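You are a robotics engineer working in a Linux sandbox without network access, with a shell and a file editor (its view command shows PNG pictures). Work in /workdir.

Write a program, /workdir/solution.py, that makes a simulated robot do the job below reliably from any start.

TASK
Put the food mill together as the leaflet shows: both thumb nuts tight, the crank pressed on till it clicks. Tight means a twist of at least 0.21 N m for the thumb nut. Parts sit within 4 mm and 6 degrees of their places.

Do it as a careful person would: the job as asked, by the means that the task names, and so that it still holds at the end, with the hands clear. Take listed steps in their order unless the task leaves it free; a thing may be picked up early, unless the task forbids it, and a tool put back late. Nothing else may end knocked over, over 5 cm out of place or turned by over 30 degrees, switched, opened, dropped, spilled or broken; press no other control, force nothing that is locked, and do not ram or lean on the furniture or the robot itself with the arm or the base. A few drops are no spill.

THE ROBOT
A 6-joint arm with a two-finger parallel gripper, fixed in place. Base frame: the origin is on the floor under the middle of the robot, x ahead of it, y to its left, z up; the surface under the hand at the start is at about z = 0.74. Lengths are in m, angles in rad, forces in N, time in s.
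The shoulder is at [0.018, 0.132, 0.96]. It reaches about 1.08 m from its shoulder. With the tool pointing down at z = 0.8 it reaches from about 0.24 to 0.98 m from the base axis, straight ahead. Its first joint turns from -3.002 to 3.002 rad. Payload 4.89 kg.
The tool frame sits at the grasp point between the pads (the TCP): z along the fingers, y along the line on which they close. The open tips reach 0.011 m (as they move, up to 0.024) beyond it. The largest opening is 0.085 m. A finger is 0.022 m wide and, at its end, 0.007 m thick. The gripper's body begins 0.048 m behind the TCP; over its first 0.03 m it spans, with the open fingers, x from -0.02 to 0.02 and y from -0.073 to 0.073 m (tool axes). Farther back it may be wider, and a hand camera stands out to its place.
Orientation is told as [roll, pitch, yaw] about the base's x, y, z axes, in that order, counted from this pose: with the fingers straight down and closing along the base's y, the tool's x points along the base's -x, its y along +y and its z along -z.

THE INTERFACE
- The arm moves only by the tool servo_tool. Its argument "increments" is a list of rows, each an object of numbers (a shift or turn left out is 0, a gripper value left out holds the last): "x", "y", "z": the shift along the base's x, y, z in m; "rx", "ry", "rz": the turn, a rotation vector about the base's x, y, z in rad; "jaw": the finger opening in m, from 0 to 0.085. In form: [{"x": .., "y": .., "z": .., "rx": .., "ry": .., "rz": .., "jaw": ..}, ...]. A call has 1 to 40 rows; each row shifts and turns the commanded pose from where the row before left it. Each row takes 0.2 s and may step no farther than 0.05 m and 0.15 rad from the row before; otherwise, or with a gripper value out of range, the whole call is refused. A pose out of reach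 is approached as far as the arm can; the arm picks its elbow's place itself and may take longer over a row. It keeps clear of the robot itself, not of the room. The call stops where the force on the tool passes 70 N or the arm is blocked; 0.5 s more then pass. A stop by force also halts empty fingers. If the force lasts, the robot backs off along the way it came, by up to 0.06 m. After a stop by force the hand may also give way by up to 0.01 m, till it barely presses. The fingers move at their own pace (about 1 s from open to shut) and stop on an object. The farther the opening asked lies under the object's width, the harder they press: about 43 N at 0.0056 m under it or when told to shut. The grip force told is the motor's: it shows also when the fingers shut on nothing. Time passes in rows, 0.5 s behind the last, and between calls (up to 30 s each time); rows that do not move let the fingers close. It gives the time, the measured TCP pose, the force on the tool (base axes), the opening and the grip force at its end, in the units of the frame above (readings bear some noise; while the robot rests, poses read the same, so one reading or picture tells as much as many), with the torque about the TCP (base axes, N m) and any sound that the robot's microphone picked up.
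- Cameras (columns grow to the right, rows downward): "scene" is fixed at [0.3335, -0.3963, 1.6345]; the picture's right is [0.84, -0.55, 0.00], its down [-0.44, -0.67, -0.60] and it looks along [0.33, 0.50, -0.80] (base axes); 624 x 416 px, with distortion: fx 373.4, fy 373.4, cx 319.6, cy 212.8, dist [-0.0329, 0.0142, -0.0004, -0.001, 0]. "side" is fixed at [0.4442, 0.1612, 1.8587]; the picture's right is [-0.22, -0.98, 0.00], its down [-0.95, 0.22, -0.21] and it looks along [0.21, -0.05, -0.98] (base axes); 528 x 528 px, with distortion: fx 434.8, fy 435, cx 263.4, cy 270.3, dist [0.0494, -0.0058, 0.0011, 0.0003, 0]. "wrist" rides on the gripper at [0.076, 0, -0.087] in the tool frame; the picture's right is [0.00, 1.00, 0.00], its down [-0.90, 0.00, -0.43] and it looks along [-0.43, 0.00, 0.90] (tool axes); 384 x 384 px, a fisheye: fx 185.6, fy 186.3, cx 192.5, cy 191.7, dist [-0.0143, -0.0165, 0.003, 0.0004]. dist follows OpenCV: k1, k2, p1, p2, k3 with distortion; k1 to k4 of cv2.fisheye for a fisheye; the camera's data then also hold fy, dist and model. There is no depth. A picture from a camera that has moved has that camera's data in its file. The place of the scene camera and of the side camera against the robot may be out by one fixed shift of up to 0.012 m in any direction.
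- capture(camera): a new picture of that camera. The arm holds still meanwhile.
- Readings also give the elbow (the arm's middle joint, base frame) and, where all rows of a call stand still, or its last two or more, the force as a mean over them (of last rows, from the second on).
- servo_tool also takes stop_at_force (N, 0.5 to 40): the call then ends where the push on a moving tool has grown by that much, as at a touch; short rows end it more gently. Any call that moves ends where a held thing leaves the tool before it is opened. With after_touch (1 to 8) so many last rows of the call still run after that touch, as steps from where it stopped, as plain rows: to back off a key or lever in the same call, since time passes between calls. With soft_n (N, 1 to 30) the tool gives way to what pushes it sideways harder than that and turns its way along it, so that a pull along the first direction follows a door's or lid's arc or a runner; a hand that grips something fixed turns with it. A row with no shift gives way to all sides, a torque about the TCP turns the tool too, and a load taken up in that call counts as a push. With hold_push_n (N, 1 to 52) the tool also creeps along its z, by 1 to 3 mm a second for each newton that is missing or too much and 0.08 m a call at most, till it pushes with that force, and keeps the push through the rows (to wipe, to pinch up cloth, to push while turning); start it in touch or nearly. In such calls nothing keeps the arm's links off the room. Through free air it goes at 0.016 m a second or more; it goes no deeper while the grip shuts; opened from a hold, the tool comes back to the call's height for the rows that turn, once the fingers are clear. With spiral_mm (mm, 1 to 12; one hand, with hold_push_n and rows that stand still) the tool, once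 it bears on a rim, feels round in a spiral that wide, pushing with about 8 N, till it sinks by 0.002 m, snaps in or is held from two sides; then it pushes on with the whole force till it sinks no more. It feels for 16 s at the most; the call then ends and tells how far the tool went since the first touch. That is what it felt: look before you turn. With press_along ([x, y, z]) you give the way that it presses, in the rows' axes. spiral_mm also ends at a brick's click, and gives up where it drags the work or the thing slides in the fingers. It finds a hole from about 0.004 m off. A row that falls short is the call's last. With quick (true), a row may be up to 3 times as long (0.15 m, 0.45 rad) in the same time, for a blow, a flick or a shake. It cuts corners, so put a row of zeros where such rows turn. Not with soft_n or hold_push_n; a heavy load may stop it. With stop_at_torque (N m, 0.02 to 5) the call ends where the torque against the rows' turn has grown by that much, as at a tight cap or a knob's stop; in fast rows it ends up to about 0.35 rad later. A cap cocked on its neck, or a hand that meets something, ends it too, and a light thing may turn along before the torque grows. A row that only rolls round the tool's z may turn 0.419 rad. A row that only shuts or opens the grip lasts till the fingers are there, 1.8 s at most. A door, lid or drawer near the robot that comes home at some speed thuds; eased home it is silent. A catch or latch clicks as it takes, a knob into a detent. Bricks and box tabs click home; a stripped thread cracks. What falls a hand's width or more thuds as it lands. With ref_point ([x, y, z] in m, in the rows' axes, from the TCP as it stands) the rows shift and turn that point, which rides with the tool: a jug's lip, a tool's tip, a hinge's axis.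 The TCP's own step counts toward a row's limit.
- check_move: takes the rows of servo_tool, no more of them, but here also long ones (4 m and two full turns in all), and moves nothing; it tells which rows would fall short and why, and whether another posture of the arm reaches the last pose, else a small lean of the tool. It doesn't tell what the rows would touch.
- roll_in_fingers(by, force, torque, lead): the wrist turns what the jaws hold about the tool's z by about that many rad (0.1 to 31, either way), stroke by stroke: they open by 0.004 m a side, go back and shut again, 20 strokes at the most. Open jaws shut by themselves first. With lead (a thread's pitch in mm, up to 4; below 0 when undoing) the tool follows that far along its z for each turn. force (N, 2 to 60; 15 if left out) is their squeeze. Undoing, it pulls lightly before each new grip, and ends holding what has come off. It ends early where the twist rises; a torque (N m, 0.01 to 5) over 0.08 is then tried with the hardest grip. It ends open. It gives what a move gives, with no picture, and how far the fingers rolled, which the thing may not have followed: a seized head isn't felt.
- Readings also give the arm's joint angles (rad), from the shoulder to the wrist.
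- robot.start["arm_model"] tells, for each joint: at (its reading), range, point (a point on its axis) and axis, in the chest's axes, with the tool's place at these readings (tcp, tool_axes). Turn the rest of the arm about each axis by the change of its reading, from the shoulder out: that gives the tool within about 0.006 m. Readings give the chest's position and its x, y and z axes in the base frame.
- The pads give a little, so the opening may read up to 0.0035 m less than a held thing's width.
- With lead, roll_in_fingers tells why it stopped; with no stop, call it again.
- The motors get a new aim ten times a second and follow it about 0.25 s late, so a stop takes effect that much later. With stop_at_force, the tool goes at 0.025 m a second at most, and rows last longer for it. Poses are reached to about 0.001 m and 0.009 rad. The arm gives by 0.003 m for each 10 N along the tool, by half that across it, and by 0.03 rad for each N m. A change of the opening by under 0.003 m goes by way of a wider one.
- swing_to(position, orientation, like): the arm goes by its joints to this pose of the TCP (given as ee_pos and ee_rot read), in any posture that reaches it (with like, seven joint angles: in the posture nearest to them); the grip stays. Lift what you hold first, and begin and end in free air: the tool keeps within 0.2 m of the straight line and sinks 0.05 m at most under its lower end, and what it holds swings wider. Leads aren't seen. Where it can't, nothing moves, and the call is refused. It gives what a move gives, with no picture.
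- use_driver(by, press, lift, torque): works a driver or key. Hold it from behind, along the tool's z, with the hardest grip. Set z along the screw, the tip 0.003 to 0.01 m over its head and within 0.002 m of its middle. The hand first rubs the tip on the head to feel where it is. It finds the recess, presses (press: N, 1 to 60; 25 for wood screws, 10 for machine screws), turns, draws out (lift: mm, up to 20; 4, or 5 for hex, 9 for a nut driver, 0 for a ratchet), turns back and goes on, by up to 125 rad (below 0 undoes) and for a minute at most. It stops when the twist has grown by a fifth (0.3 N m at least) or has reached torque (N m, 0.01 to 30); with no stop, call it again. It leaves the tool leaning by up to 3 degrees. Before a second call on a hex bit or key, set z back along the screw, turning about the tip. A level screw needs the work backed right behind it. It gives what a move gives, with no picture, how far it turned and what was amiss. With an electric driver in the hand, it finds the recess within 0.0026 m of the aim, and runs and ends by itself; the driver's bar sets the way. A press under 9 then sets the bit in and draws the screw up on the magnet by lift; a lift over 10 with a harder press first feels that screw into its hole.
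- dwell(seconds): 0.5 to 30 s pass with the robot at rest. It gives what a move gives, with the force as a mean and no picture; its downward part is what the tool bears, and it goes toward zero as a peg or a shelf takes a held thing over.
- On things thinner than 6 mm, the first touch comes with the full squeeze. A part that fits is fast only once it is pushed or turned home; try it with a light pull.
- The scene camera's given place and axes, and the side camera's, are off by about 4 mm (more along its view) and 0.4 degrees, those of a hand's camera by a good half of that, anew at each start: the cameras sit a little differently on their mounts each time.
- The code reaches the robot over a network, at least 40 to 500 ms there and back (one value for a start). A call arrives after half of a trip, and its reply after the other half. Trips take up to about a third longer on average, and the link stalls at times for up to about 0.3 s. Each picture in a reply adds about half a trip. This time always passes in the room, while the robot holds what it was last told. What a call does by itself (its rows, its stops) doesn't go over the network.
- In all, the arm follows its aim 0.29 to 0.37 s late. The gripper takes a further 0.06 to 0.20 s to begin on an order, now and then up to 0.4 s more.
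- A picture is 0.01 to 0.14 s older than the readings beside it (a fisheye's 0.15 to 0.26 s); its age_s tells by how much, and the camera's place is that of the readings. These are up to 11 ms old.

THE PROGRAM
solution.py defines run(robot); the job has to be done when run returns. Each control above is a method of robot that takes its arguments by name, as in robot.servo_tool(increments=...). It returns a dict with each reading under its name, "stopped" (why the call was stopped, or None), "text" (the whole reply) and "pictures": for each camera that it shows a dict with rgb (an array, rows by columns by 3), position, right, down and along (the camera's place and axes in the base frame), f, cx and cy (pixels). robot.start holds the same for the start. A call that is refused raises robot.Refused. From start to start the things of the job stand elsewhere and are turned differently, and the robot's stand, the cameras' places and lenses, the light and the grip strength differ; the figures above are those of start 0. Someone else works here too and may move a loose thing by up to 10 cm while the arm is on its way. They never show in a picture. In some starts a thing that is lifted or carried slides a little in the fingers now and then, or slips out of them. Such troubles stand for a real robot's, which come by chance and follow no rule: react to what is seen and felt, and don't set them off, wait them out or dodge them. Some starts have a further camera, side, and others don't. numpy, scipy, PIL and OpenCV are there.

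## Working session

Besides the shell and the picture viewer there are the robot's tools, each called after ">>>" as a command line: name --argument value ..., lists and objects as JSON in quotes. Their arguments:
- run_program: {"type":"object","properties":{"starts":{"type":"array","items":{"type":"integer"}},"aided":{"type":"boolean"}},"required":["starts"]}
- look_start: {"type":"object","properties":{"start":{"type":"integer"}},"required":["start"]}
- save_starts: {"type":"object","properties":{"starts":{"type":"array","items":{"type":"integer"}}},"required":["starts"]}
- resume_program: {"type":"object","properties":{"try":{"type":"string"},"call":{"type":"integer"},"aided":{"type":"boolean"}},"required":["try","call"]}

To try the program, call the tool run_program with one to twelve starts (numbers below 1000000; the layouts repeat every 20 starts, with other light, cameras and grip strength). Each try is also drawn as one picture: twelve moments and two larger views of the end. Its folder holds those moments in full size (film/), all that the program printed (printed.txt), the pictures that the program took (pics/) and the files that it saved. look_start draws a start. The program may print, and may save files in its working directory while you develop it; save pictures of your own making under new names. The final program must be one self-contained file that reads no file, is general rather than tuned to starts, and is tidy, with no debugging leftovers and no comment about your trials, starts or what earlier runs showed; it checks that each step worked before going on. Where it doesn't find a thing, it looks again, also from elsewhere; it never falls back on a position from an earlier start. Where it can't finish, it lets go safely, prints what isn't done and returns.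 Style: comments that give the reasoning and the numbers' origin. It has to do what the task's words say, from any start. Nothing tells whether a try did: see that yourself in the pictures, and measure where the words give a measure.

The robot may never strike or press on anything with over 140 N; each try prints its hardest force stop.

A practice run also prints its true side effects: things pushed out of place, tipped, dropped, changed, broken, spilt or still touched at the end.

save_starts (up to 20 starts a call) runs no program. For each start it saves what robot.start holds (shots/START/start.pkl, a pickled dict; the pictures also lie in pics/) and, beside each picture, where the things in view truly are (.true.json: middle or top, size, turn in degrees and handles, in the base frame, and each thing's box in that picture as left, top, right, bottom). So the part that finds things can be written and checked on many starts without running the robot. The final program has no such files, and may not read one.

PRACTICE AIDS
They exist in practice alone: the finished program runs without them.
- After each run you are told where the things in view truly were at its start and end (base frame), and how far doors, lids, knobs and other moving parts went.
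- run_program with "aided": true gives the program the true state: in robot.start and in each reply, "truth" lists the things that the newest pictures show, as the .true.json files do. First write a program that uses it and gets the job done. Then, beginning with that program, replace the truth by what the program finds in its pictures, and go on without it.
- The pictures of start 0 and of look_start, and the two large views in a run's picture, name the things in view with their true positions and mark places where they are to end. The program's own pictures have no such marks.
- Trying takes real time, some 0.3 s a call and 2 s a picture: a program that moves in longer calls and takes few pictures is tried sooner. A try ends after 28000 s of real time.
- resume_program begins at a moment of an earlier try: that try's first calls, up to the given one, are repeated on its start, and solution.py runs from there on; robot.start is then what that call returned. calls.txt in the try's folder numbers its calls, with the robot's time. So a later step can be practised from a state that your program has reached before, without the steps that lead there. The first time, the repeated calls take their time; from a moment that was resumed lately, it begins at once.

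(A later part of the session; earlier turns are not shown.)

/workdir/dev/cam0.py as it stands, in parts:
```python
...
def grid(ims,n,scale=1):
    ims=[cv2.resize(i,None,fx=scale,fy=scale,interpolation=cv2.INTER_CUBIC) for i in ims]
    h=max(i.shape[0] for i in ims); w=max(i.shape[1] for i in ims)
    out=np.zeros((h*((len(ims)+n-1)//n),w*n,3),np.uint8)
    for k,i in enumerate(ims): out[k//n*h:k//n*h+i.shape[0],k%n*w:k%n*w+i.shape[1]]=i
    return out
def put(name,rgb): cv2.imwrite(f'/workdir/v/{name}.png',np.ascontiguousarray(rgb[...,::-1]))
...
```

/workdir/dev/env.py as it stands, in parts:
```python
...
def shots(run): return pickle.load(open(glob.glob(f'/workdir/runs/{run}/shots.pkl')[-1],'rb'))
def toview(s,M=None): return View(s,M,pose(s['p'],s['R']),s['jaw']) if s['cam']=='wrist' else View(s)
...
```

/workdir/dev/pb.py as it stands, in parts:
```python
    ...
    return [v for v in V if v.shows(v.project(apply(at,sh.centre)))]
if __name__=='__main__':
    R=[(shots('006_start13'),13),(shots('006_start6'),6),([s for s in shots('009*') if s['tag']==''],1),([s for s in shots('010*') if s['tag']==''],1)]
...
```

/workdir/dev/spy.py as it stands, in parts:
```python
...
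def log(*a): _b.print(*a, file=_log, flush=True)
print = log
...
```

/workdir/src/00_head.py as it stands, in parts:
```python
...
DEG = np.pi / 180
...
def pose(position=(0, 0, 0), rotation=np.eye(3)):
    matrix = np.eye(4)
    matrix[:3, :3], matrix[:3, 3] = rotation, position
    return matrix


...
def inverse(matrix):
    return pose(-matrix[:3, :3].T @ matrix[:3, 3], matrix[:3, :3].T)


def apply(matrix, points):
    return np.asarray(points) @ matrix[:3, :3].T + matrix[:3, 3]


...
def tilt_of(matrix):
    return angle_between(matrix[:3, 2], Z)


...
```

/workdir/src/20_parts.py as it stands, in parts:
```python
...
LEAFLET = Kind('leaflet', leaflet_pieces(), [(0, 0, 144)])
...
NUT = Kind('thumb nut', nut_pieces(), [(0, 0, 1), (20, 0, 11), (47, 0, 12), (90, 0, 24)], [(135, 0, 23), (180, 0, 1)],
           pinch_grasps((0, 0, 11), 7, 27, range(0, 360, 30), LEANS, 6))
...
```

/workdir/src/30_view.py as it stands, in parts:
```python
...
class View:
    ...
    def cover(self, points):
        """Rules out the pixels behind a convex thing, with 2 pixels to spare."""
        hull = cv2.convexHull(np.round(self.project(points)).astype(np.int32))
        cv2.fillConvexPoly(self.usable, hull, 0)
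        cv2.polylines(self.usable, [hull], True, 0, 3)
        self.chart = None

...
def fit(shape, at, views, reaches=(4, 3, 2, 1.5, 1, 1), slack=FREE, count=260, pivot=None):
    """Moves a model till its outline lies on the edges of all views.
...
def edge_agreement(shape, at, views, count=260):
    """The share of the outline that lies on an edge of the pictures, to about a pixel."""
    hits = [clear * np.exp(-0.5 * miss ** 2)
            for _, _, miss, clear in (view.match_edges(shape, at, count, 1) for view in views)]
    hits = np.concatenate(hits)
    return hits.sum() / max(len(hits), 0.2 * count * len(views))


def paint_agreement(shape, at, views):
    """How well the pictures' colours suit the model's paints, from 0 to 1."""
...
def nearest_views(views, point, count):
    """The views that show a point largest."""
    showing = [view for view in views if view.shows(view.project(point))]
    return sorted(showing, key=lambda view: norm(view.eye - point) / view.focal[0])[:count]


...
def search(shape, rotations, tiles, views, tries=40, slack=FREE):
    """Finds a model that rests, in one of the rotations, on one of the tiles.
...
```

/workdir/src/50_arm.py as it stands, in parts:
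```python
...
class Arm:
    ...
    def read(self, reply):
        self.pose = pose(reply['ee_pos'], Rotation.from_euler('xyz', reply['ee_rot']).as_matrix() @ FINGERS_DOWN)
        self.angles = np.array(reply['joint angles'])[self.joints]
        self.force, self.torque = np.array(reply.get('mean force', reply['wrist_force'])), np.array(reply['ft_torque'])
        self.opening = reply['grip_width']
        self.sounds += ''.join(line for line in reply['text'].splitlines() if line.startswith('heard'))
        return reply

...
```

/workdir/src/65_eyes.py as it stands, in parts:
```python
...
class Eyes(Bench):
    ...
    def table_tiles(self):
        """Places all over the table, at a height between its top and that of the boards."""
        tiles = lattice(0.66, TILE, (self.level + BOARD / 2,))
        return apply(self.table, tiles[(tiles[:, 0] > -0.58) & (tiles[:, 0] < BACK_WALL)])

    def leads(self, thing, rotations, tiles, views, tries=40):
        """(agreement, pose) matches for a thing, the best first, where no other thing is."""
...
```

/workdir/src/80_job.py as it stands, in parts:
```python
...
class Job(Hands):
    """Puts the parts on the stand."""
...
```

```bash
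cd /workdir; cp -r src old/src_b; grep -v '^#' runs/021_start42/log.txt | cut -c1-170
```

```text
stand 0.6768293624219919 [ 0.5631 -0.1044  0.7373]
bowl 0.7273992203157844 [0.5975 0.2225 0.7456]
hopper 0.7209519043303982 [0.8103 0.2301 0.7443]
sieve disc 0.8559297933616149 [ 0.5373 -0.3078  0.7445]
rotor 0.6490776077972142 [ 0.8374 -0.1565  0.7358]
bridge bar 0.7403274557448947 [ 0.8484 -0.412   0.7585]
thumb nut 0.6894875460022312 [ 0.6718 -0.3034  0.7469]
thumb nut 0.6683827191140356 [ 0.7414 -0.2161  0.7359]
crank 0.5105392348460663 [ 0.5852 -0.4534  0.7517]
  near stand [(0.57, [0.5643, -0.1024, 0.7321], 0), (0.57, [0.5642, -0.1026, 0.7321], 0)]
mount [ 0.001   0.0007 -0.0038] [-0.0064  0.0029  0.003 ] stand [ 0.5641 -0.1022  0.7399] True [0.76, 0.82, 0.75, 0.74, 0.76]
PART bowl STATE 26
  near bowl [(0.76, [0.5973, 0.2252, 0.7504], 0), (0.76, [0.5972, 0.2252, 0.7503], 0)]
  grasp 2.687875325173502 3 12
  hover [0.5975 0.2252 0.7504] 0.5 0.81 
  hover [0.5974 0.2252 0.7505] 0.4 0.79 
  hold [ 0.4  0.2 -0. ] [-1.  -1.1  0.9] edge 0.49 -> 0.80  
  hold [-0.2  0.4  0.6] [-0.9  1.5  0.3] edge 0.73 -> 0.84  
  mill [-0.7  0.7  0. ] 0.39 edge 0.71 
  hold [0. 0. 0.] [0. 0. 0.] edge 0.87 -> 0.87  
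  mill [ 0.6 -1.4 -0. ] 0.79 edge 0.65 
  hold [ 0.   0.2 -0.1] [-0.   0.2  0.2] edge 0.84 -> 0.87  
  down [-0.   1.  -0.7] 0.3 [ 0.1   0.19 -1.06] [0.05 0.02 0.  ]
  centre [ 0.9 -0.3 -0.3]
  centre [ 0.9 -0.3 -0.3]
  centre [ 0.9 -0.3  0.2]
  centre [ 0.9 -0.3  0.1]
  mill [ 0.1  0.5 -0. ] -1.13 edge 0.86 
PLACED bowl [-0.9  0.6 14.1] 0.1 edge 0.77 
The bowl is on.
PART hopper STATE 58
  near hopper [(0.81, [0.811, 0.2321, 0.7498], 0), (0.81, [0.811, 0.2321, 0.7498], 0)]
  grasp 2.8993568098060236 3 18
  hover [0.811  0.2321 0.7497] 0.3 0.68 
  hover [0.811  0.232  0.7495] 0.3 0.65 
  hold [ 0.1 -0.6 -0.6] [1.9 0.3 0.7] edge 0.44 -> 0.63  
  hold [-0.1 -0.1  0.2] [ 0.  -0.3  0.1] edge 0.64 -> 0.65  
  mill [-0.3 -1.   0. ] -0.05 edge 0.81 
  hold [ 0.5 -0.1 -0.3] [0.2 0.2 0.1] edge 0.63 -> 0.69  
  mill [-0.1  0.4 -0. ] 0.07 edge 0.84 
  hold [-0.1 -0.2 -0.5] [-0.1 -0.1 -0. ] edge 0.63 -> 0.67  
  peck [[0.0, 0.4, -12.4], [0.2, 1.0, -5.9]] [0. 0. 0.]
  hold [-0.1 -0.   0.1] [0.  0.1 0. ] edge 0.68 -> 0.69  
  down [ 0.  -0.6  0.2] 0.2 [-0.12  0.   -2.15] [-0.14  0.02  0.  ]
  mill [0.1 1.2 0. ] 0.13 edge 0.73 
PLACED hopper [ 1.1  0.6 69.8] 0.2 edge 0.84 
The hopper is on.
PART sieve disc STATE 90
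  near sieve disc [(0.89, [0.5393, -0.3064, 0.7472], 9), (0.89, [0.5393, -0.3064, 0.7472], 9)]
  grasp 4.955469353786322 10 9
  hover [ 0.5393 -0.3064  0.747 ] 8.9 0.87 
  hover [ 0.5392 -0.3065  0.747 ] 8.9 0.82 
  hold [ 0.1 -0.5  0.1] [ 0.9  0.2 -0.2] edge 0.64 -> 0.76  
  hold [ 0.1  0.1 -0.1] [-0.5 -0.7 -0.2] edge 0.70 -> 0.73  
  mill [-0.1 -0.2  0. ] -0.05 edge 0.86 
  hold [-0.2 -0.1  0.1] [-0.1  0.5  0.1] edge 0.71 -> 0.74  
  mill [0.4 0.1 0. ] -0.03 edge 0.81 
  hold [0.5 0.  0. ] [-0.1 -0.1 -0. ] edge 0.61 -> 0.66  
  down [ 0.  -0.3  0.1] 0.5 [ 0.21 -0.04  0.06] [-0.02  0.    0.  ]
  mill [-0.3  0.   0. ] 0.12 edge 0.81 
PLACED sieve disc [ 0.   0.6 74.7] 0.6 edge 0.75 
The sieve disc is on.
PART rotor STATE 118
  near rotor [(0.71, [0.839, -0.155, 0.7402], 0), (0.7, [0.839, -0.155, 0.7402], 0)]
  grasp 1.7936283132612876 63 0
  hover [ 0.8389 -0.1548  0.7397] 0.6 0.68 
  hover [ 0.8389 -0.1549  0.7399] 0.5 0.66 
  hold [ 0.6 -0.2 -0.2] [ 0.1 -0.2  0.7] edge 0.64 -> 0.68  
  hold [-0.4 -0.2 -0.1] [-0.3  0.  -0.5] edge 0.74 -> 0.76  
  mill [0.  0.1 0. ] -0.05 edge 0.78 
  hold [-0.6 -0.1  0.1] [-0.1  0.5 -0.3] edge 0.74 -> 0.76  
  mill [ 0.  -0.1  0. ] 0.03 edge 0.82 
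  hold [ 0. -0. -0.] [0. 0. 0.] edge 0.73 -> 0.73  
  peck [[-0.1, -0.1, -5.1]] [0. 0. 0.]
  hold [ 0.1 -0.1  0.5] [0.2 0.2 0.6] edge 0.68 -> 0.73  
  down [ 0.1 -0.7 -0.2] 0.3 [ 0.21 -0.16  0.03] [-0.01 -0.03 -0.01]
  mill [ 0.1  0.  -0. ] 0.0 edge 0.79 
PLACED rotor [ 0.4  0.5 78.8] 0.2 edge 0.76 
The rotor is on.
PART bridge bar STATE 150
  near bridge bar [(0.79, [0.8495, -0.4102, 0.7637], 1), (0.79, [0.8495, -0.4102, 0.7637], 1)]
  grasp 3.27519244930736 0 1
  hover [ 0.8495 -0.4103  0.7636] 1.1 0.87 
  hover [ 0.8495 -0.4104  0.7639] 0.9 0.76 
  hold [-0.1 -0.4 -0.2] [-0.1  0.1  0.1] edge 0.72 -> 0.82  
  hold [ 1.2  0.1 -0.4] [ 0.2  0.7 -0.1] edge 0.57 -> 0.84  
  mill [-0.1  0.1  0. ] 0.15 edge 0.65 
  hold [-0.2  0.1  0. ] [0.1 0.5 0.1] edge 0.78 -> 0.81  
  mill [-0.2  0.1  0. ] 0.09 edge 0.64 
  hold [ 0.  -0.2 -0.6] [-0.1 -0.2 -0.1] edge 0.68 -> 0.80  
  peck [[-0.2, 0.3, -20.2], [0.1, 1.3, -11.6], [0.3, 1.1, -5.1]] [0. 0. 0.]
  hold [-0.  0.  0.] [0. 0. 0.] edge 0.72 -> 0.72  
  down [ 0.2 -0.7  1.7] 0.2 [-0.07  0.14 -0.94] [-0.02  0.06 -0.04]
  mill [ 0.1 -0.1 -0. ] -0.43 edge 0.72 
PLACED bridge bar [  0.5   0.4 135. ] 0.2 edge 0.76 
The bridge bar is on.
PART thumb nut STATE 182
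  near thumb nut [(0.68, [0.6734, -0.3013, 0.7506], 2), (0.67, [0.6735, -0.3015, 0.7506], 1)]
  grasp 4.127621503299451 15 2
  hover [ 0.6734 -0.3011  0.7506] 1.8 0.8 
  hover [ 0.6735 -0.301   0.7504] 2.0 0.67 
  hold [-0. -0.  0.] [0. 0. 0.] edge 0.75 -> 0.75  
  hold [ 0.1 -0.1  0.3] [ 0.1 -1.8  0. ] edge 0.74 -> 0.81  
  mill [-0.   0.2 -0. ] 0.08 edge 0.76 
  hold [-0.3 -0.1  0.3] [-0.  -0.8 -0. ] edge 0.73 -> 0.77  
  mill [-0.1 -0.2 -0. ] 0.01 edge 0.74 
  hold [ 0.5 -0.  -0.1] [ 0.1  0.2 -0. ] edge 0.68 -> 0.76  
  peck [[-0.0, -0.5, -13.7]] [0. 0. 0.]
  hold [-0. -0.  0.] [0. 0. 0.] edge 0.75 -> 0.75  
  down [ 0.3 -0.3  7.3] 0.4 [0.17 0.02 0.29] [ 0.04 -0.02  0.  ]
  mill [ 0.1  0.4 -0. ] 0.09 edge 0.73 
PLACED thumb nut [-89.7   0.6 153.7] 0.8 edge 0.78 
  mill [-0.1 -0.  -0. ] -0.01 edge 0.71 
PLACED thumb nut [-88.8   0.6 145.2] 4.5 edge 0.75 
The thumb nut is on.
PART thumb nut STATE 232
  near thumb nut [(0.76, [0.7436, -0.2147, 0.7401], 3), (0.76, [0.7439, -0.2145, 0.7401], 1)]
  grasp 4.540042917153883 15 3
  hover [ 0.744  -0.2143  0.7401] 1.3 0.79 
  hover [ 0.7439 -0.2141  0.7401] 1.6 0.73 
  hold [-0.2 -0.2  0.2] [0.2 0.3 0.1] edge 0.70 -> 0.73  
  hold [-0.3  0.1 -0. ] [ 0.2  2.  -0. ] edge 0.79 -> 0.88  
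  mill [ 0.3 -0.1  0. ] 0.05 edge 0.70 
  hold [ 0.4 -0.1 -0. ] [0.  0.1 0. ] edge 0.77 -> 0.86  
  mill [-0.4 -0.3  0. ] -0.02 edge 0.71 
  hold [-0.6 -0.1 -0.2] [ 0.1  2.6 -0.1] edge 0.55 -> 0.80  
  peck [[0.2, -0.6, -13.4]] [0. 0. 0.]
  hold [ 0.4 -0.1  0. ] [ 0.1 -0.1 -0.1] edge 0.75 -> 0.79  
  down [-0.  -0.2  7.5] 2.5 [-0.43 -0.65 -0.18] [ 0.19 -0.15  0.01]
  mill [-0.2 -0.   0. ] 0.04 edge 0.70 
PLACED thumb nut [ 90.1  -0.1 153.7] 2.9 edge 0.78 
  mill [-0.2  0.1  0. ] -0.06 edge 0.70 
PLACED thumb nut [ 90.2  -0.3 145.5] 6.1 edge 0.70 
The thumb nut is on.
PART crank STATE 282
  near crank [(0.7, [0.5872, -0.4524, 0.7542], 26), (0.7, [0.5872, -0.4524, 0.7541], 26)]
  grasp 3.7353212278576744 0 26
  hover [ 0.5872 -0.4525  0.7537] 26.3 0.81 
  hover [ 0.5871 -0.4523  0.7538] 26.1 0.71 
  hold [-0.2 -0.2  0.1] [-0.1 -0.2 -0.8] edge 0.48 -> 0.70  
  hold [ 0.4  0.2 -0.2] [-0.2  0.7  0.5] edge 0.54 -> 0.66  
  mill [0.3 0.2 0. ] -0.21 edge 0.83 
  hold [-0.7 -0.1 -1.1] [-0.6 -1.1 -0.1] edge 0.56 -> 0.65  
  mill [ 0.2 -0.1  0. ] -0.03 edge 0.79 
  hold [ 0.4  0.2 -0. ] [-0.5  0.2  0.7] edge 0.55 -> 0.68  
  peck [[0.2, -0.4, -5.8]] [0. 0. 0.]
  hold [-0.5 -0.   0. ] [ 0.1 -0.4 -0.4] edge 0.61 -> 0.67  
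  down [ 0.  -0.4  0.1] 0.7 [-0.29  0.25 -1.18] [0.05 0.02 0.01]
  mill [-0.2  0.1 -0. ] 0.21 edge 0.73 
PLACED crank [  1.8   1.3 164. ] 0.4 edge 0.74 
  mill [-0.2 -0.  -0. ] -0.04 edge 0.73 
PLACED crank [  1.7   1.6 163.9] 0.9 edge 0.75 
The crank is on.
The food mill is together: both thumb nuts are tight and the crank has clicked on.
cpu 108.831786441
```

View /workdir/runs/021_start42/film.png

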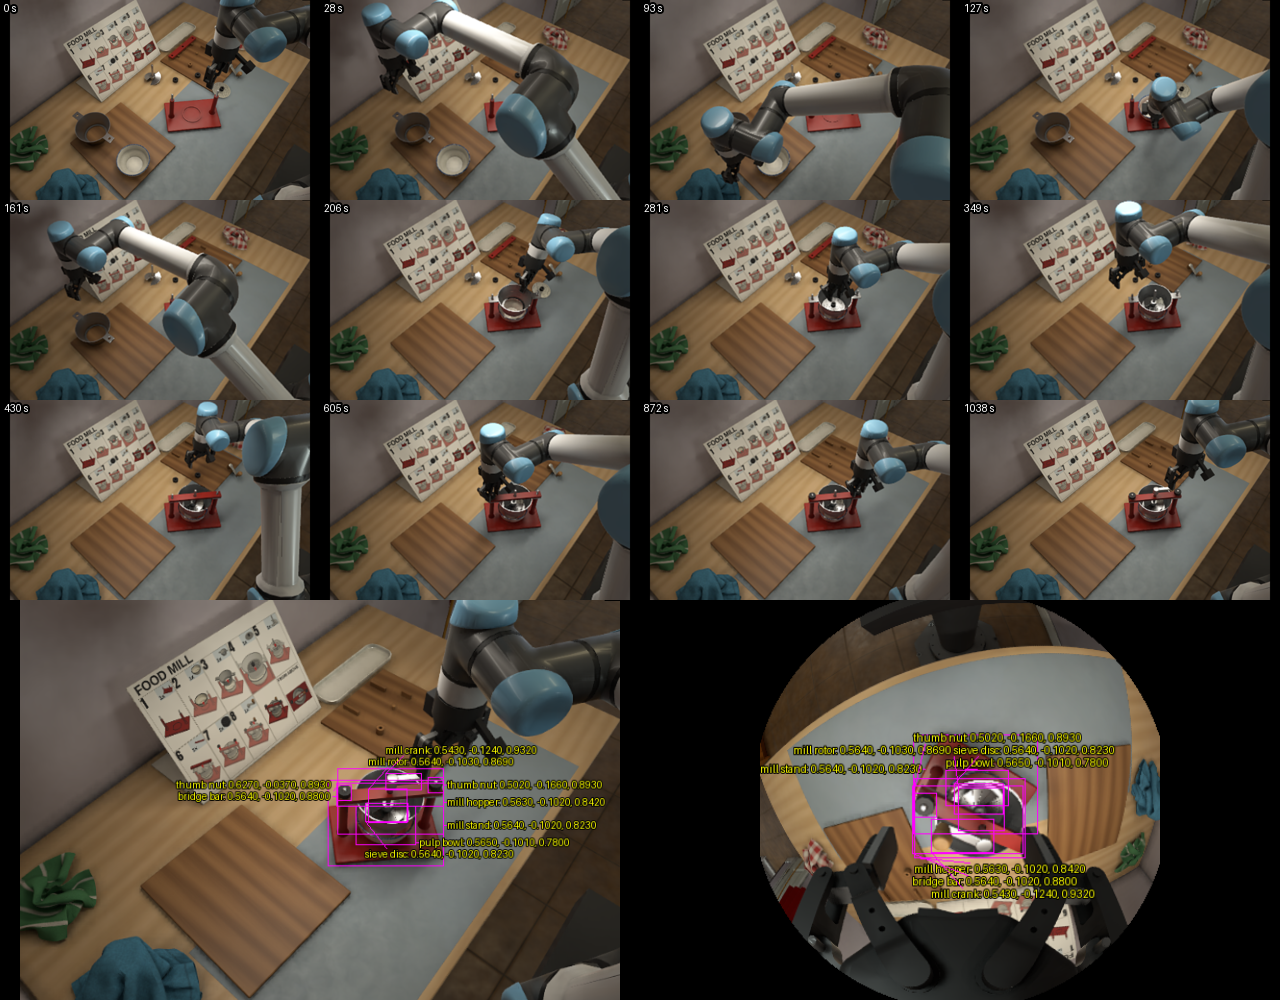

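```bash
cd /workdir; cat > dev/brief.sh <<'EOF'
#!/bin/bash
# short view of runs: only what is unusual
for d in "$@"; do echo "== $d"; python3 - $d <<'PY'
import sys,re
L=open(sys.argv[1]+'/log.txt').read().splitlines(); out=[]; n=0; pecks=downs=0; last=''
for l in L:
    if l.startswith('#'):
        n=l.split()[0]
        if 'heard' in l or 'left' in l or 'short' in l or 'blocked' in l: out.append('   '+n+' '+l[l.rindex(' w '):][:150])
        continue
    if l.startswith('PART'): pecks=downs=0; st=l.split()[-1]; continue
    if l.startswith('  peck'): pecks+=1; continue
    if l.startswith('  down'): downs+=1; continue
    if l.startswith('PLACED'): last=l[7:]; continue
    if l.endswith('is on.'): out.append(f'{st}: '+re.sub(' +',' ',last)+(f' pecks {pecks}' if pecks>1 else '')+(f' downs {downs}' if downs>1 else '')); continue
    if l.startswith('  hold'):
        if 'WIDE' in l: out.append(n+l)
        continue
    if l.startswith('  mill'):
        if float(l.split()[-1])<.5: out.append(n+l)
        continue
    if l.startswith('  hover'):
        if float(l.split()[-1])<.45: out.append(n+l)
        continue
    if l.startswith('  near'):
        m=re.search(r'\(([\d.]+)',l)
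        if not m or float(m.group(1))<(.45 if 'stand' in l else .6): out.append(n+l)
        continue
    if l.startswith(('  centre','cpu')): continue
    if l.startswith('  grasp'):
        if float(l.split()[1])>7: out.append(n+l)
        continue
    m=re.match(r'[a-z ]+ (0\.\d+) \[',l)
    if m and float(m.group(1))>.5: continue
    out.append((n+' ' if l.startswith('Setback') else '')+l[:170])
print('\n'.join(out[:70]))
PY
done
EOF
chmod +x dev/brief.sh; dev/brief.sh runs/021_start47; grep -E 'roll_' runs/021_start42/log.txt | cut -c1-330; grep -B3 -A22 'PLACED crank' runs/021_start42/log.txt | head -20 | cut -c1-260; grep heard runs/021_start42/log.txt | cut -c1-300
```

```text
== runs/021_start47
mount [ 0.0026  0.0018 -0.0033] [-0.0036  0.0042 -0.0056] stand [0.6766 0.1513 0.7397] True [0.79, 0.82, 0.8, 0.74, 0.82]
26: bowl [ 0.2 -0.8 14.5] 0.3 edge 0.84 
57: hopper [ 1.1 -0.8 70. ] 0.2 edge 0.81 
89: sieve disc [-0.4 0.6 75. ] 0.3 edge 0.78 
118: rotor [-0.1 0.3 79. ] 0.1 edge 0.75 
151: bridge bar [ 0.7 0.6 135. ] 0.3 edge 0.84 
183: thumb nut [-89.8 0.3 145.5] 1.6 edge 0.80 
#239  near thumb nut [(0.15, [0.8625, 0.7296, 0.7577], 85), (0.08, [0.8527, 0.7374, 0.7567], 43)]
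#239  near thumb nut [(0.23, [1.0172, 0.6273, 0.7723], 144), (0.23, [0.8331, 0.7816, 0.7604], 87)]
#245  near thumb nut []
#245  near thumb nut [(0.46, [0.7968, 0.8218, 0.7525], 42), (0.4, [0.7555, 0.8305, 0.7461], 49)]
#273 Setback: the fingers met something at the thumb nut.
233: thumb nut [ 89.7 -0. 145.2] 2.4 edge 0.78 
   #349  w 0.0219 23.8 heard: snap | stopped in row 9: the force on the tool changed by as much as was asked; the commanded pose now lies on the row's line, a
327: crank [ -1. 0.4 164.6] 0.9 edge 0.77 
The food mill is together: both thumb nuts are tight and the crank has clicked on.
#219 roll_ {'by': 12.566370614359172, 'force': 15, 'torque': 0.3, 'lead': 1.25} 549.1 [0.6275, -0.0372, 0.9115] F [0.0, 0.2, 0.1] [0.23, 0.02, -0.08] T [-0.01, 0.01, -0.06] w 0.041 0.1 fingers rolled: 12.566 | strokes: 6
#221 roll_ {'by': 12.566370614359172, 'force': 15, 'torque': 0.3, 'lead': 1.25} 605.1 [0.6269, -0.0368, 0.9107] F [-0.1, 0.6, 0.1] [0.05, -0.23, 0.12] T [0.02, 0.01, -0.02] w 0.041 0.2 fingers rolled: 12.566 | strokes: 6
#223 roll_ {'by': 12.566370614359172, 'force': 15, 'torque': 0.3, 'lead': 1.25} 660.3 [0.6276, -0.0373, 0.9125] F [0.6, -0.5, 0.6] [-0.03, -0.22, -0.07] T [0.01, -0.02, 0.0] w 0.0417 0.1 fingers rolled: 12.566 | strokes: 6
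#225 roll_ {'by': 12.566370614359172, 'force': 15, 'torque': 0.3, 'lead': 1.25} 676.0 [0.6258, -0.0365, 0.9127] F [0.7, 0.4, 0.7] [-0.17, 0.03, -0.12] T [0.0, -0.02, 0.02] w 0.0409 0.1 fingers rolled: 0.14 | strokes: 2 | stopped: the twist at the wrist rose to the torque asked for
#269 roll_ {'by': 12.566370614359172, 'force': 15, 'torque': 0.3, 'lead': 1.25} 814.6 [0.5013, -0.1663, 0.9123] F [-0.1, 0.9, 1.0] [-0.05, 0.04, -0.11] T [-0.01, 0.04, -0.03] w 0.0385 0.0 fingers rolled: 12.566 | strokes: 6
#271 roll_ {'by': 12.566370614359172, 'force': 15, 'torque': 0.3, 'lead': 1.25} 872.0 [0.501, -0.1659, 0.911] F [-0.1, -0.9, 0.1] [0.04, 0.09, 0.11] T [0.0, 0.02, 0.0] w 0.0385 0.0 fingers rolled: 12.566 | strokes: 6
#273 roll_ {'by': 12.566370614359172, 'force': 15, 'torque': 0.3, 'lead': 1.25} 929.4 [0.5016, -0.1665, 0.9117] F [0.6, -0.6, -0.5] [0.12, -0.08, -0.02] T [0.01, -0.01, -0.02] w 0.039 0.0 fingers rolled: 12.566 | strokes: 6
#275 roll_ {'by': 12.566370614359172, 'force': 15, 'torque': 0.3, 'lead': 1.25} 945.1 [0.5014, -0.1662, 0.9129] F [0.6, 0.6, 0.6] [-0.11, 0.21, 0.03] T [0.02, 0.01, 0.01] w 0.039 0.1 fingers rolled: 0.14 | strokes: 2 | stopped: the twist at the wrist rose to the torque asked for
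#313 servo {'n': 6, 'd': [54.0, -90.9, -0.1], 'jaw': 0.085} 1014.3 [0.597, -0.2142, 1.0272] F [0.3, 0.3, 0.0] [0.16, -0.09, 0.03] T [-0.01, 0.01, -0.02] w 0.0853 0.1 
#314 captu {'camera': 'wrist'} 
  mill [-0.2  0.1 -0. ] 0.21 edge 0.73 
PLACED crank [  1.8   1.3 164. ] 0.4 edge 0.74 
#315 servo {'n': 7, 'd': [-34.1, 110.4, -45.8], 'jaw': 0.0} 1017.8 [0.5626, -0.1034, 0.9812] F [-0.1, -0.2, -0.2] [0.27, -0.18, 0.01] T [0.01, 0.01, 0.0] w 0.0002 35.8 
#316 servo {'stop_at_force': 15, 'n': 38, 'd': [0.1, -0.1, -70.0]} 1022.9 [0.5636, -0.1037, 0.9512] F [-1.2, -0.7, 0.6]  T [0.02, 0.0, 0.02] w 0.0002 35.8 stopped in row 21: the force on the tool changed by as much as was asked; the commanded pose now lies on 
#317 servo {'n': 2, 'd': [0.0, 0.0, 0.0]} 1024.3 [0.5636, -0.1038, 0.9512] F [-0.8, -0.1, -0.2] [0.0, 0.24, 0.37] T [-0.03, 0.04, 0.03] w 0.0002 35.7 
#318 servo {'n': 1, 'd': [0.0, -0.1, 19.7]} 1025.6 [0.5631, -0.1044, 0.9713] F [0.2, -0.6, 0.6]  T [0.03, 0.01, 0.01] w 0.0002 35.1 
#319 servo {'n': 7, 'd': [70.6, 32.6, 55.7], 'jaw': 0.085} 1028.2 [0.6336, -0.0716, 1.0262] F [-0.4, -0.1, 0.0] [0.13, 0.21, 0.2] T [-0.03, 0.02, 0.03] w 0.0853 0.1 
#320 captu {'camera': 'wrist'} 
#321 servo {'n': 6, 'd': [-91.0, -53.6, 0.1], 'jaw': 0.085} 1031.0 [0.5434, -0.1243, 1.0264] F [-0.2, 0.4, -0.3] [-0.44, -0.18, -0.16] T [0.0, -0.03, 0.0] w 0.0853 0.0 
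#322 captu {'camera': 'wrist'} 
#323 servo {'n': 6, 'd': [53.5, -91.1, 0.0], 'jaw': 0.085} 1033.9 [0.5966, -0.2162, 1.0265] F [-0.1, 0.2, -0.2] [0.52, -0.74, -0.23] T [-0.01, 0.0, 0.03] w 0.0853 0.0 
#324 captu {'camera': 'wrist'} 
  mill [-0.2 -0.  -0. ] -0.04 edge 0.73 
PLACED crank [  1.7   1.6 163.9] 0.9 edge 0.75 
The crank is on.
The food mill is together: both thumb nuts are tight and the crank has clicked on.
#325 servo {'n': 7, 'd': [-119.2, 103.8, 3.3], 'jaw': 0.085} 1037.4 [0.4775, -0.1123, 1.0292] F [-0.2, -0.4, 1.3] [-0.5, 0.17, -0.22] T [0.0, -0.01, 0.01] w 0.0853 0.1 
#326 captu {'camera': 'wrist'} 
#304 servo {'stop_at_force': 3, 'n': 10, 'd': [0.0, 0.0, -11.5]} 998.3 [0.563, -0.103, 0.9324] F [0.3, -0.2, -0.8]  T [0.1, -0.04, -0.05] w 0.0218 44.6 heard: snap | stopped in row 7: the force on the tool changed by as much as was asked; the commanded pose now lies on the row's line, as far along a
```

```bash
cd /workdir; grep -v '^#' runs/021_start47/log.txt | head -10; sed -n '/STATE 233/,/STATE 327/p' runs/021_start47/log.txt | grep -v captu | cut -c1-215 | sed -n '20,52p'; cd dev; python3 - <<'EOF'
from env import *
S=shots('021_start47'); print([s['n'] for s in S][:20])
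put('a',grid([s['rgb'] for s in S[:8]]+[s['rgb'] for s in S if s['n'] in (235,237,241,243)],4))
EOF
```

```text
stand 0.7568279748173301 [0.6762 0.1484 0.7359]
bowl 0.7696118189894243 [0.4561 0.3787 0.7436]
hopper 0.7564649979166433 [0.7185 0.4944 0.7452]
sieve disc 0.9059993546726376 [ 0.4314 -0.011   0.7434]
rotor 0.7496381679694816 [ 0.5591 -0.1466  0.7469]
bridge bar 0.7910580223931367 [ 0.7485 -0.1635  0.7605]
thumb nut 0.7888827965698072 [ 0.5783 -0.2598  0.7459]
thumb nut 0.5060047136175146 [0.8992 0.7884 0.7488]
crank 0.643658315355195 [ 0.8997 -0.1279  0.7412]
  near stand [(0.5, [0.6778, 0.1515, 0.734], 0), (0.5, [0.678, 0.1516, 0.7348], 0)]
#262 servo {'n': 31, 'd': [-324.3, -818.8, -151.9], 'jaw': 0.085} 695.6 [0.3928, -0.337, 0.8288] F [-1.3, 0.1, -0.8] [0.41, -0.34, -0.62] T [0.0, -0.01, 0.03] w 0.0852 0.0 
#264 servo {'n': 5, 'd': [90.4, 13.6, -0.1], 'jaw': 0.085} 697.7 [0.4822, -0.324, 0.828] F [0.0, -0.4, -0.5] [0.89, 0.3, -0.23] T [0.01, 0.01, -0.03] w 0.0852 0.0 
#266 servo {'n': 5, 'd': [13.5, -90.6, 0.0], 'jaw': 0.085} 699.7 [0.4953, -0.4142, 0.8283] F [0.9, 0.6, -0.3] [0.14, -0.51, 0.35] T [0.01, 0.01, -0.01] w 0.0852 0.1 
  near thumb nut [(0.74, [0.487, -0.3156, 0.7401], 3), (0.57, [0.4825, -0.312, 0.7422], 28)]
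  grasp 4.504417784503886 165 3
#268 servo {'n': 15, 'd': [-10.5, 101.8, -5.0], 'jaw': 0.039} 713.4 [0.4849, -0.3109, 0.8229] F [-0.6, 0.2, 0.7] [0.06, -0.25, 0.11] T [0.0, -0.01, -0.01] w 0.0396 0.1 
  hover [ 0.4871 -0.3141  0.7405] 4.5 0.72 
#270 servo {'stop_at_force': 4, 'n': 4, 'd': [1.8, -4.0, -54.6]} 716.8 [0.4858, -0.3148, 0.7706] F [-0.1, 0.0, 0.9] [-1.26, 0.64, 5.11] T [-0.01, -0.03, 0.03] w 0.0396 0.0 stopped in row 4: the force on the tool cha
#271 servo {'n': 2, 'd': [0.0, 0.0, 0.0]} 718.0 [0.4859, -0.3147, 0.7707] F [0.5, -0.5, 0.6] [-0.17, -0.15, 0.62] T [-0.01, -0.04, 0.0] w 0.0396 0.0 
#272 servo {'n': 3, 'd': [0.0, -0.1, 1.2]} 719.4 [0.4859, -0.3147, 0.7719] F [-0.4, -0.4, -0.6] [0.09, 0.06, 0.12] T [0.02, 0.0, 0.02] w 0.0396 0.2 
  hover [ 0.487  -0.3143  0.7404] 3.9 0.7 
Setback: the fingers met something at the thumb nut.
#274 servo {'n': 4, 'd': [0.0, 0.0, 0.0]} 721.3 [0.4859, -0.3147, 0.7718] F [-0.2, 0.3, -0.1] [0.15, 0.08, 0.0] T [0.0, 0.03, 0.01] w 0.0396 0.1 
#275 servo {'stop_at_force': 12, 'n': 4, 'd': [-1.8, -3.7, 54.8]} 724.7 [0.4838, -0.3182, 0.8256] F [-0.2, 0.1, -0.1] [0.05, 0.02, 0.06] T [0.0, 0.01, 0.01] w 0.0396 0.2 
#276 servo {'n': 6, 'd': [24.4, -92.2, 1.3], 'jaw': 0.085} 726.8 [0.5075, -0.4104, 0.8275] F [-0.1, -0.5, -0.3] [0.15, -0.64, 0.04] T [0.02, 0.02, 0.0] w 0.085 0.0 
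#278 servo {'n': 6, 'd': [-13.5, 90.6, 0.1], 'jaw': 0.085} 729.0 [0.4954, -0.3205, 0.8275] F [0.3, 0.3, 0.7] [-0.14, 0.64, -0.18] T [0.02, -0.04, 0.0] w 0.085 0.1 
#280 servo {'n': 6, 'd': [90.6, 13.6, 0.0], 'jaw': 0.085} 731.2 [0.5854, -0.3048, 0.829] F [-2.0, -0.5, 0.3] [0.81, -0.07, -0.08] T [0.01, -0.01, 0.02] w 0.085 0.1 
  near thumb nut [(0.66, [0.4875, -0.3152, 0.74], 3), (0.65, [0.4871, -0.3157, 0.74], 1)]
  grasp 4.971094217315287 150 3
#282 servo {'n': 12, 'd': [-101.9, -9.2, -5.1], 'jaw': 0.039} 742.1 [0.4837, -0.3154, 0.8229] F [-0.3, 0.4, 0.1] [-0.24, 0.07, -0.1] T [0.0, 0.03, -0.02] w 0.0387 0.1 
  hover [ 0.4865 -0.315   0.7402] 2.8 0.73 
#284 servo {'stop_at_force': 4, 'n': 4, 'd': [4.0, 0.3, -54.8]} 745.5 [0.4868, -0.3152, 0.7717] F [-0.7, -0.9, 1.3] [-0.98, -0.18, 5.78] T [0.03, 0.0, -0.03] w 0.0387 0.1 stopped in row 4: the force on the tool chan
#285 servo {'n': 2, 'd': [0.0, 0.0, 0.0]} 746.7 [0.4867, -0.3152, 0.7717] F [-0.7, -0.2, 0.7] [0.01, 0.19, 0.54] T [0.01, 0.01, -0.01] w 0.0387 0.3 
#286 servo {'n': 3, 'd': [0.0, 0.0, 1.2]} 748.1 [0.487, -0.3156, 0.7729] F [0.5, -0.5, 0.2] [-0.07, 0.12, 0.0] T [0.01, 0.0, 0.03] w 0.0387 0.0 
  hover [ 0.4863 -0.3151  0.7404] 3.2 0.71 
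#288 servo {'n': 2, 'd': [0.0, 0.0, 0.0], 'jaw': 0.0} 750.0 [0.4869, -0.3156, 0.7733] F [0.2, 0.3, 1.3] [-0.16, 0.18, 1.2] T [0.02, -0.01, 0.02] w 0.0273 24.0 
#289 servo {'stop_at_force': 12, 'n': 6, 'd': [0.0, 0.0, 35.0]} 752.6 [0.4868, -0.3154, 0.8073] F [-0.2, 0.7, 0.6] [0.14, 0.13, -0.25] T [0.0, 0.0, 0.02] w 0.0273 23.4 
  hold [-0. -0. -0.] [0. 0. 0.] edge 0.78 -> 0.78  
#291 servo {'n': 20, 'd': [276.3, 482.6, 164.7]} 757.9 [0.7644, 0.1659, 0.9724] F [0.1, 0.4, 0.2] [0.13, 0.54, 0.05] T [0.0, 0.01, 0.02] w 0.0273 23.9 
  hold [ 0.7 -0.   0.4] [ 0.2 -2.9  0. ] edge 0.66 -> 0.81  
  mill [-0.2  0.1  0. ] -0.01 edge 0.82 
#293 servo {'stop_at_force': 4, 'n': 3, 'd': [1.1, 0.2, -24.6]} 760.4 [0.7659, 0.164, 0.9489] F [-0.1, 0.2, 0.3] [-0.02, 0.14, -0.33] T [-0.01, 0.02, 0.01] w 0.0273 24.1 
  hold [-0.6 -0.1  0.3] [ 0.1 -0.4 -0. ] edge 0.69 -> 0.78  
[2, 4, 6, 8, 10, 12, 14, 16, 18, 20, 22, 24, 26, 28, 30, 32, 34, 36, 39, 41]
```

View /workdir/v/a.png

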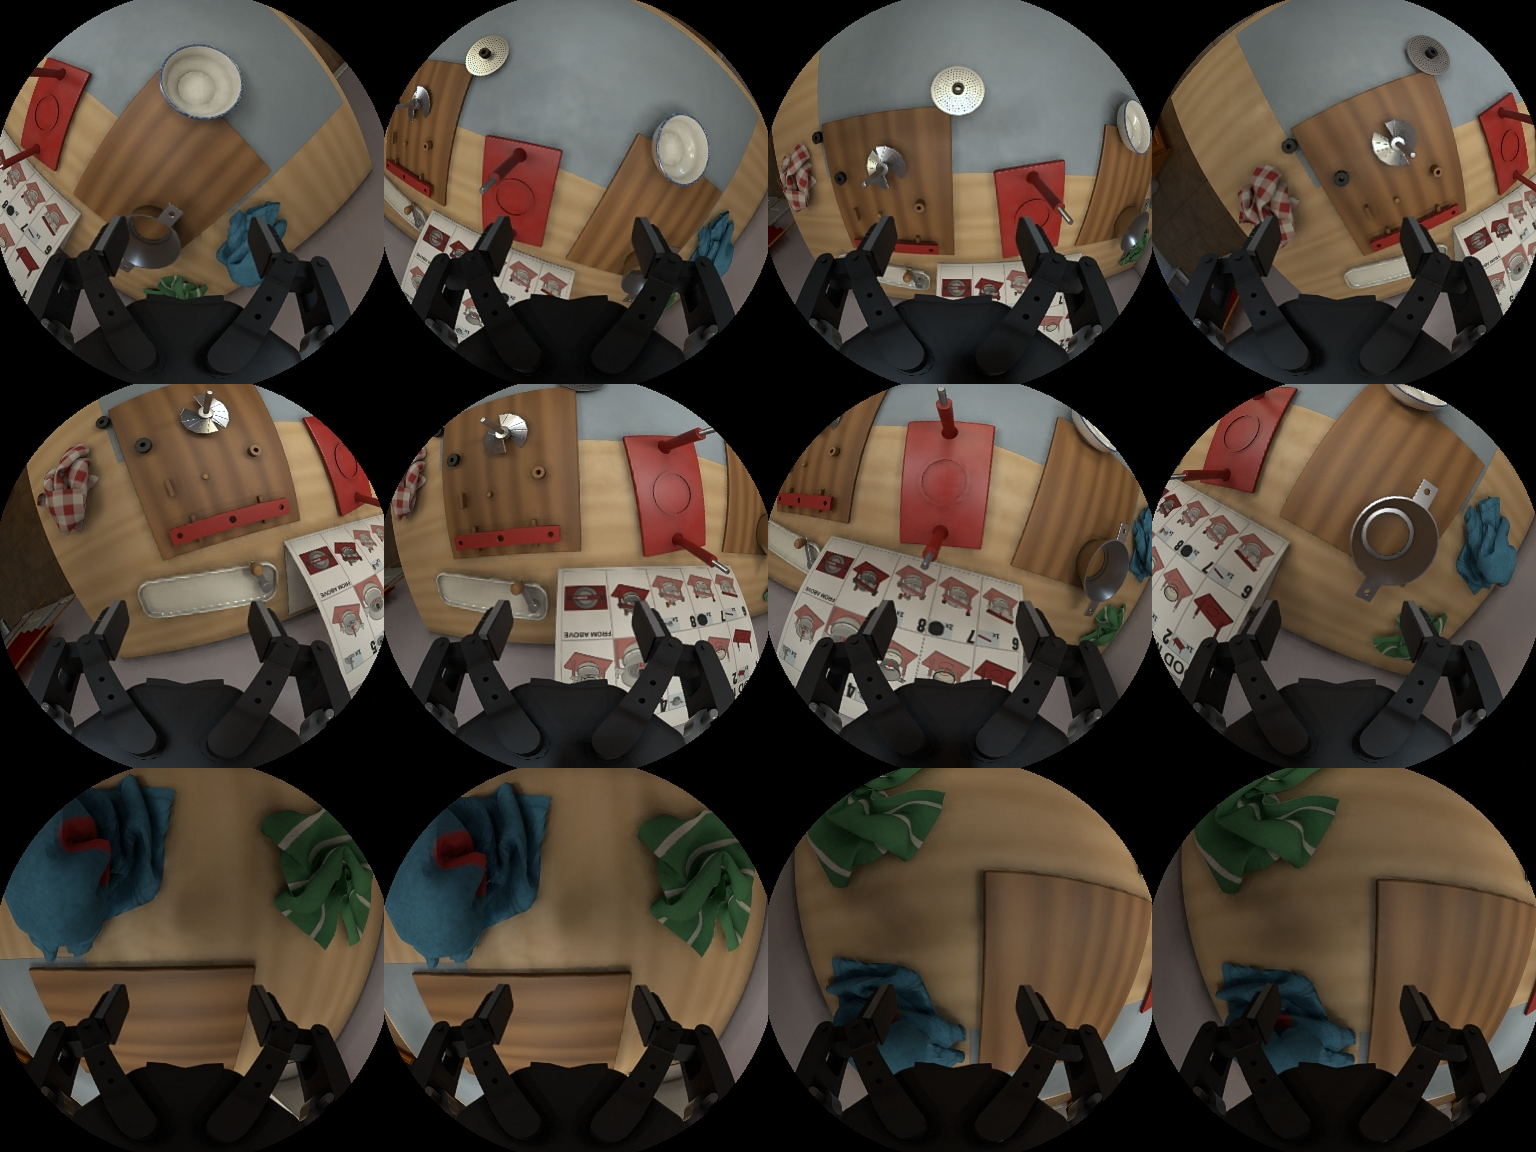

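```bash
cd /workdir/dev; export OMP_NUM_THREADS=1 OPENBLAS_NUM_THREADS=1; cat > t6.py <<'EOF'
from env import *
import env, cam0
class Fake:
    class Refused(Exception): pass
    def __init__(s,st): s.start=st
def load(run):
    st=pickle.load(open(sorted(glob.glob(f'/workdir/runs/{run}/state*.pkl'),key=lambda p:int(p.split('state')[-1][:-4]))[0],'rb'))
    j=Job(Fake(st['start'])); j.table=st['table']
    for t,(at,_) in zip([j.leaflet,j.mill]+j.parts,st['things']): t.at=at
    return j,st
if __name__=='__main__':
    j,st=load('021_start47'); V=[toview(s) for s in shots('021_start47')[:8]]
    for v in V: v.cover(apply(j.leaflet.at, LEAFLET.shape.corners))
    j.parts[6].at=None
    t=time.time(); L=j.leads(j.parts[5],NUT.usual,j.table_tiles(),V); print(time.time()-t)
    for s,at in L[:14]:
        near=nearest_views(V,at[:3,3],4); print(round(s,2),at[:3,3].round(3),round(tilt_of(at)/DEG),len(near),'edge',round(edge_agreement(NUT.shape,at,near),2),'paint',round(paint_agreement(NUT.shape,at,near),2))
    at=pose((.487,-.315,.74)); near=nearest_views(V,at[:3,3],4); at=fit(NUT.shape,at,near); print(at[:3,3],[ (round(edge_agreement(NUT.shape,at,[v]),2),round(paint_agreement(NUT.shape,at,[v]),2)) for v in near], apply(inverse(j.table),at[:3,3]))
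EOF
python3 t6.py
```

```text
3.4490468502044678
0.79 [ 0.58 -0.26  0.75] 1 4 edge 0.89 paint 0.88
0.67 [ 0.58 -0.27  0.74] 29 4 edge 0.74 paint 0.91
0.55 [ 0.59 -0.26  0.75] 56 4 edge 0.62 paint 0.89
0.51 [0.9  0.79 0.75] 27 1 edge 0.67 paint 0.94
0.49 [ 0.49 -0.32  0.75] 53 3 edge 0.55 paint 0.89
0.48 [0.73 0.81 0.75] 35 3 edge 0.6 paint 0.8
0.47 [ 0.49 -0.32  0.76] 84 3 edge 0.54 paint 0.87
0.44 [0.47 0.81 0.75] 36 2 edge 0.57 paint 0.77
0.42 [0.45 0.81 0.75] 37 2 edge 0.55 paint 0.77
0.41 [0.78 0.8  0.75] 39 3 edge 0.52 paint 0.79
0.37 [0.33 0.81 0.75] 35 1 edge 0.62 paint 0.75
0.36 [0.83 0.8  0.74] 29 2 edge 0.43 paint 0.82
0.32 [0.38 0.81 0.75] 31 1 edge 0.53 paint 0.77
0.31 [0.73 0.52 0.76] 44 4 edge 0.4 paint 0.79
[ 0.48 -0.32  0.74] [(np.float64(0.84), np.float64(0.93)), (np.float64(0.82), np.float64(0.83)), (np.float64(0.9), np.float64(0.72))] [-0.32 -0.47  0.74]
```

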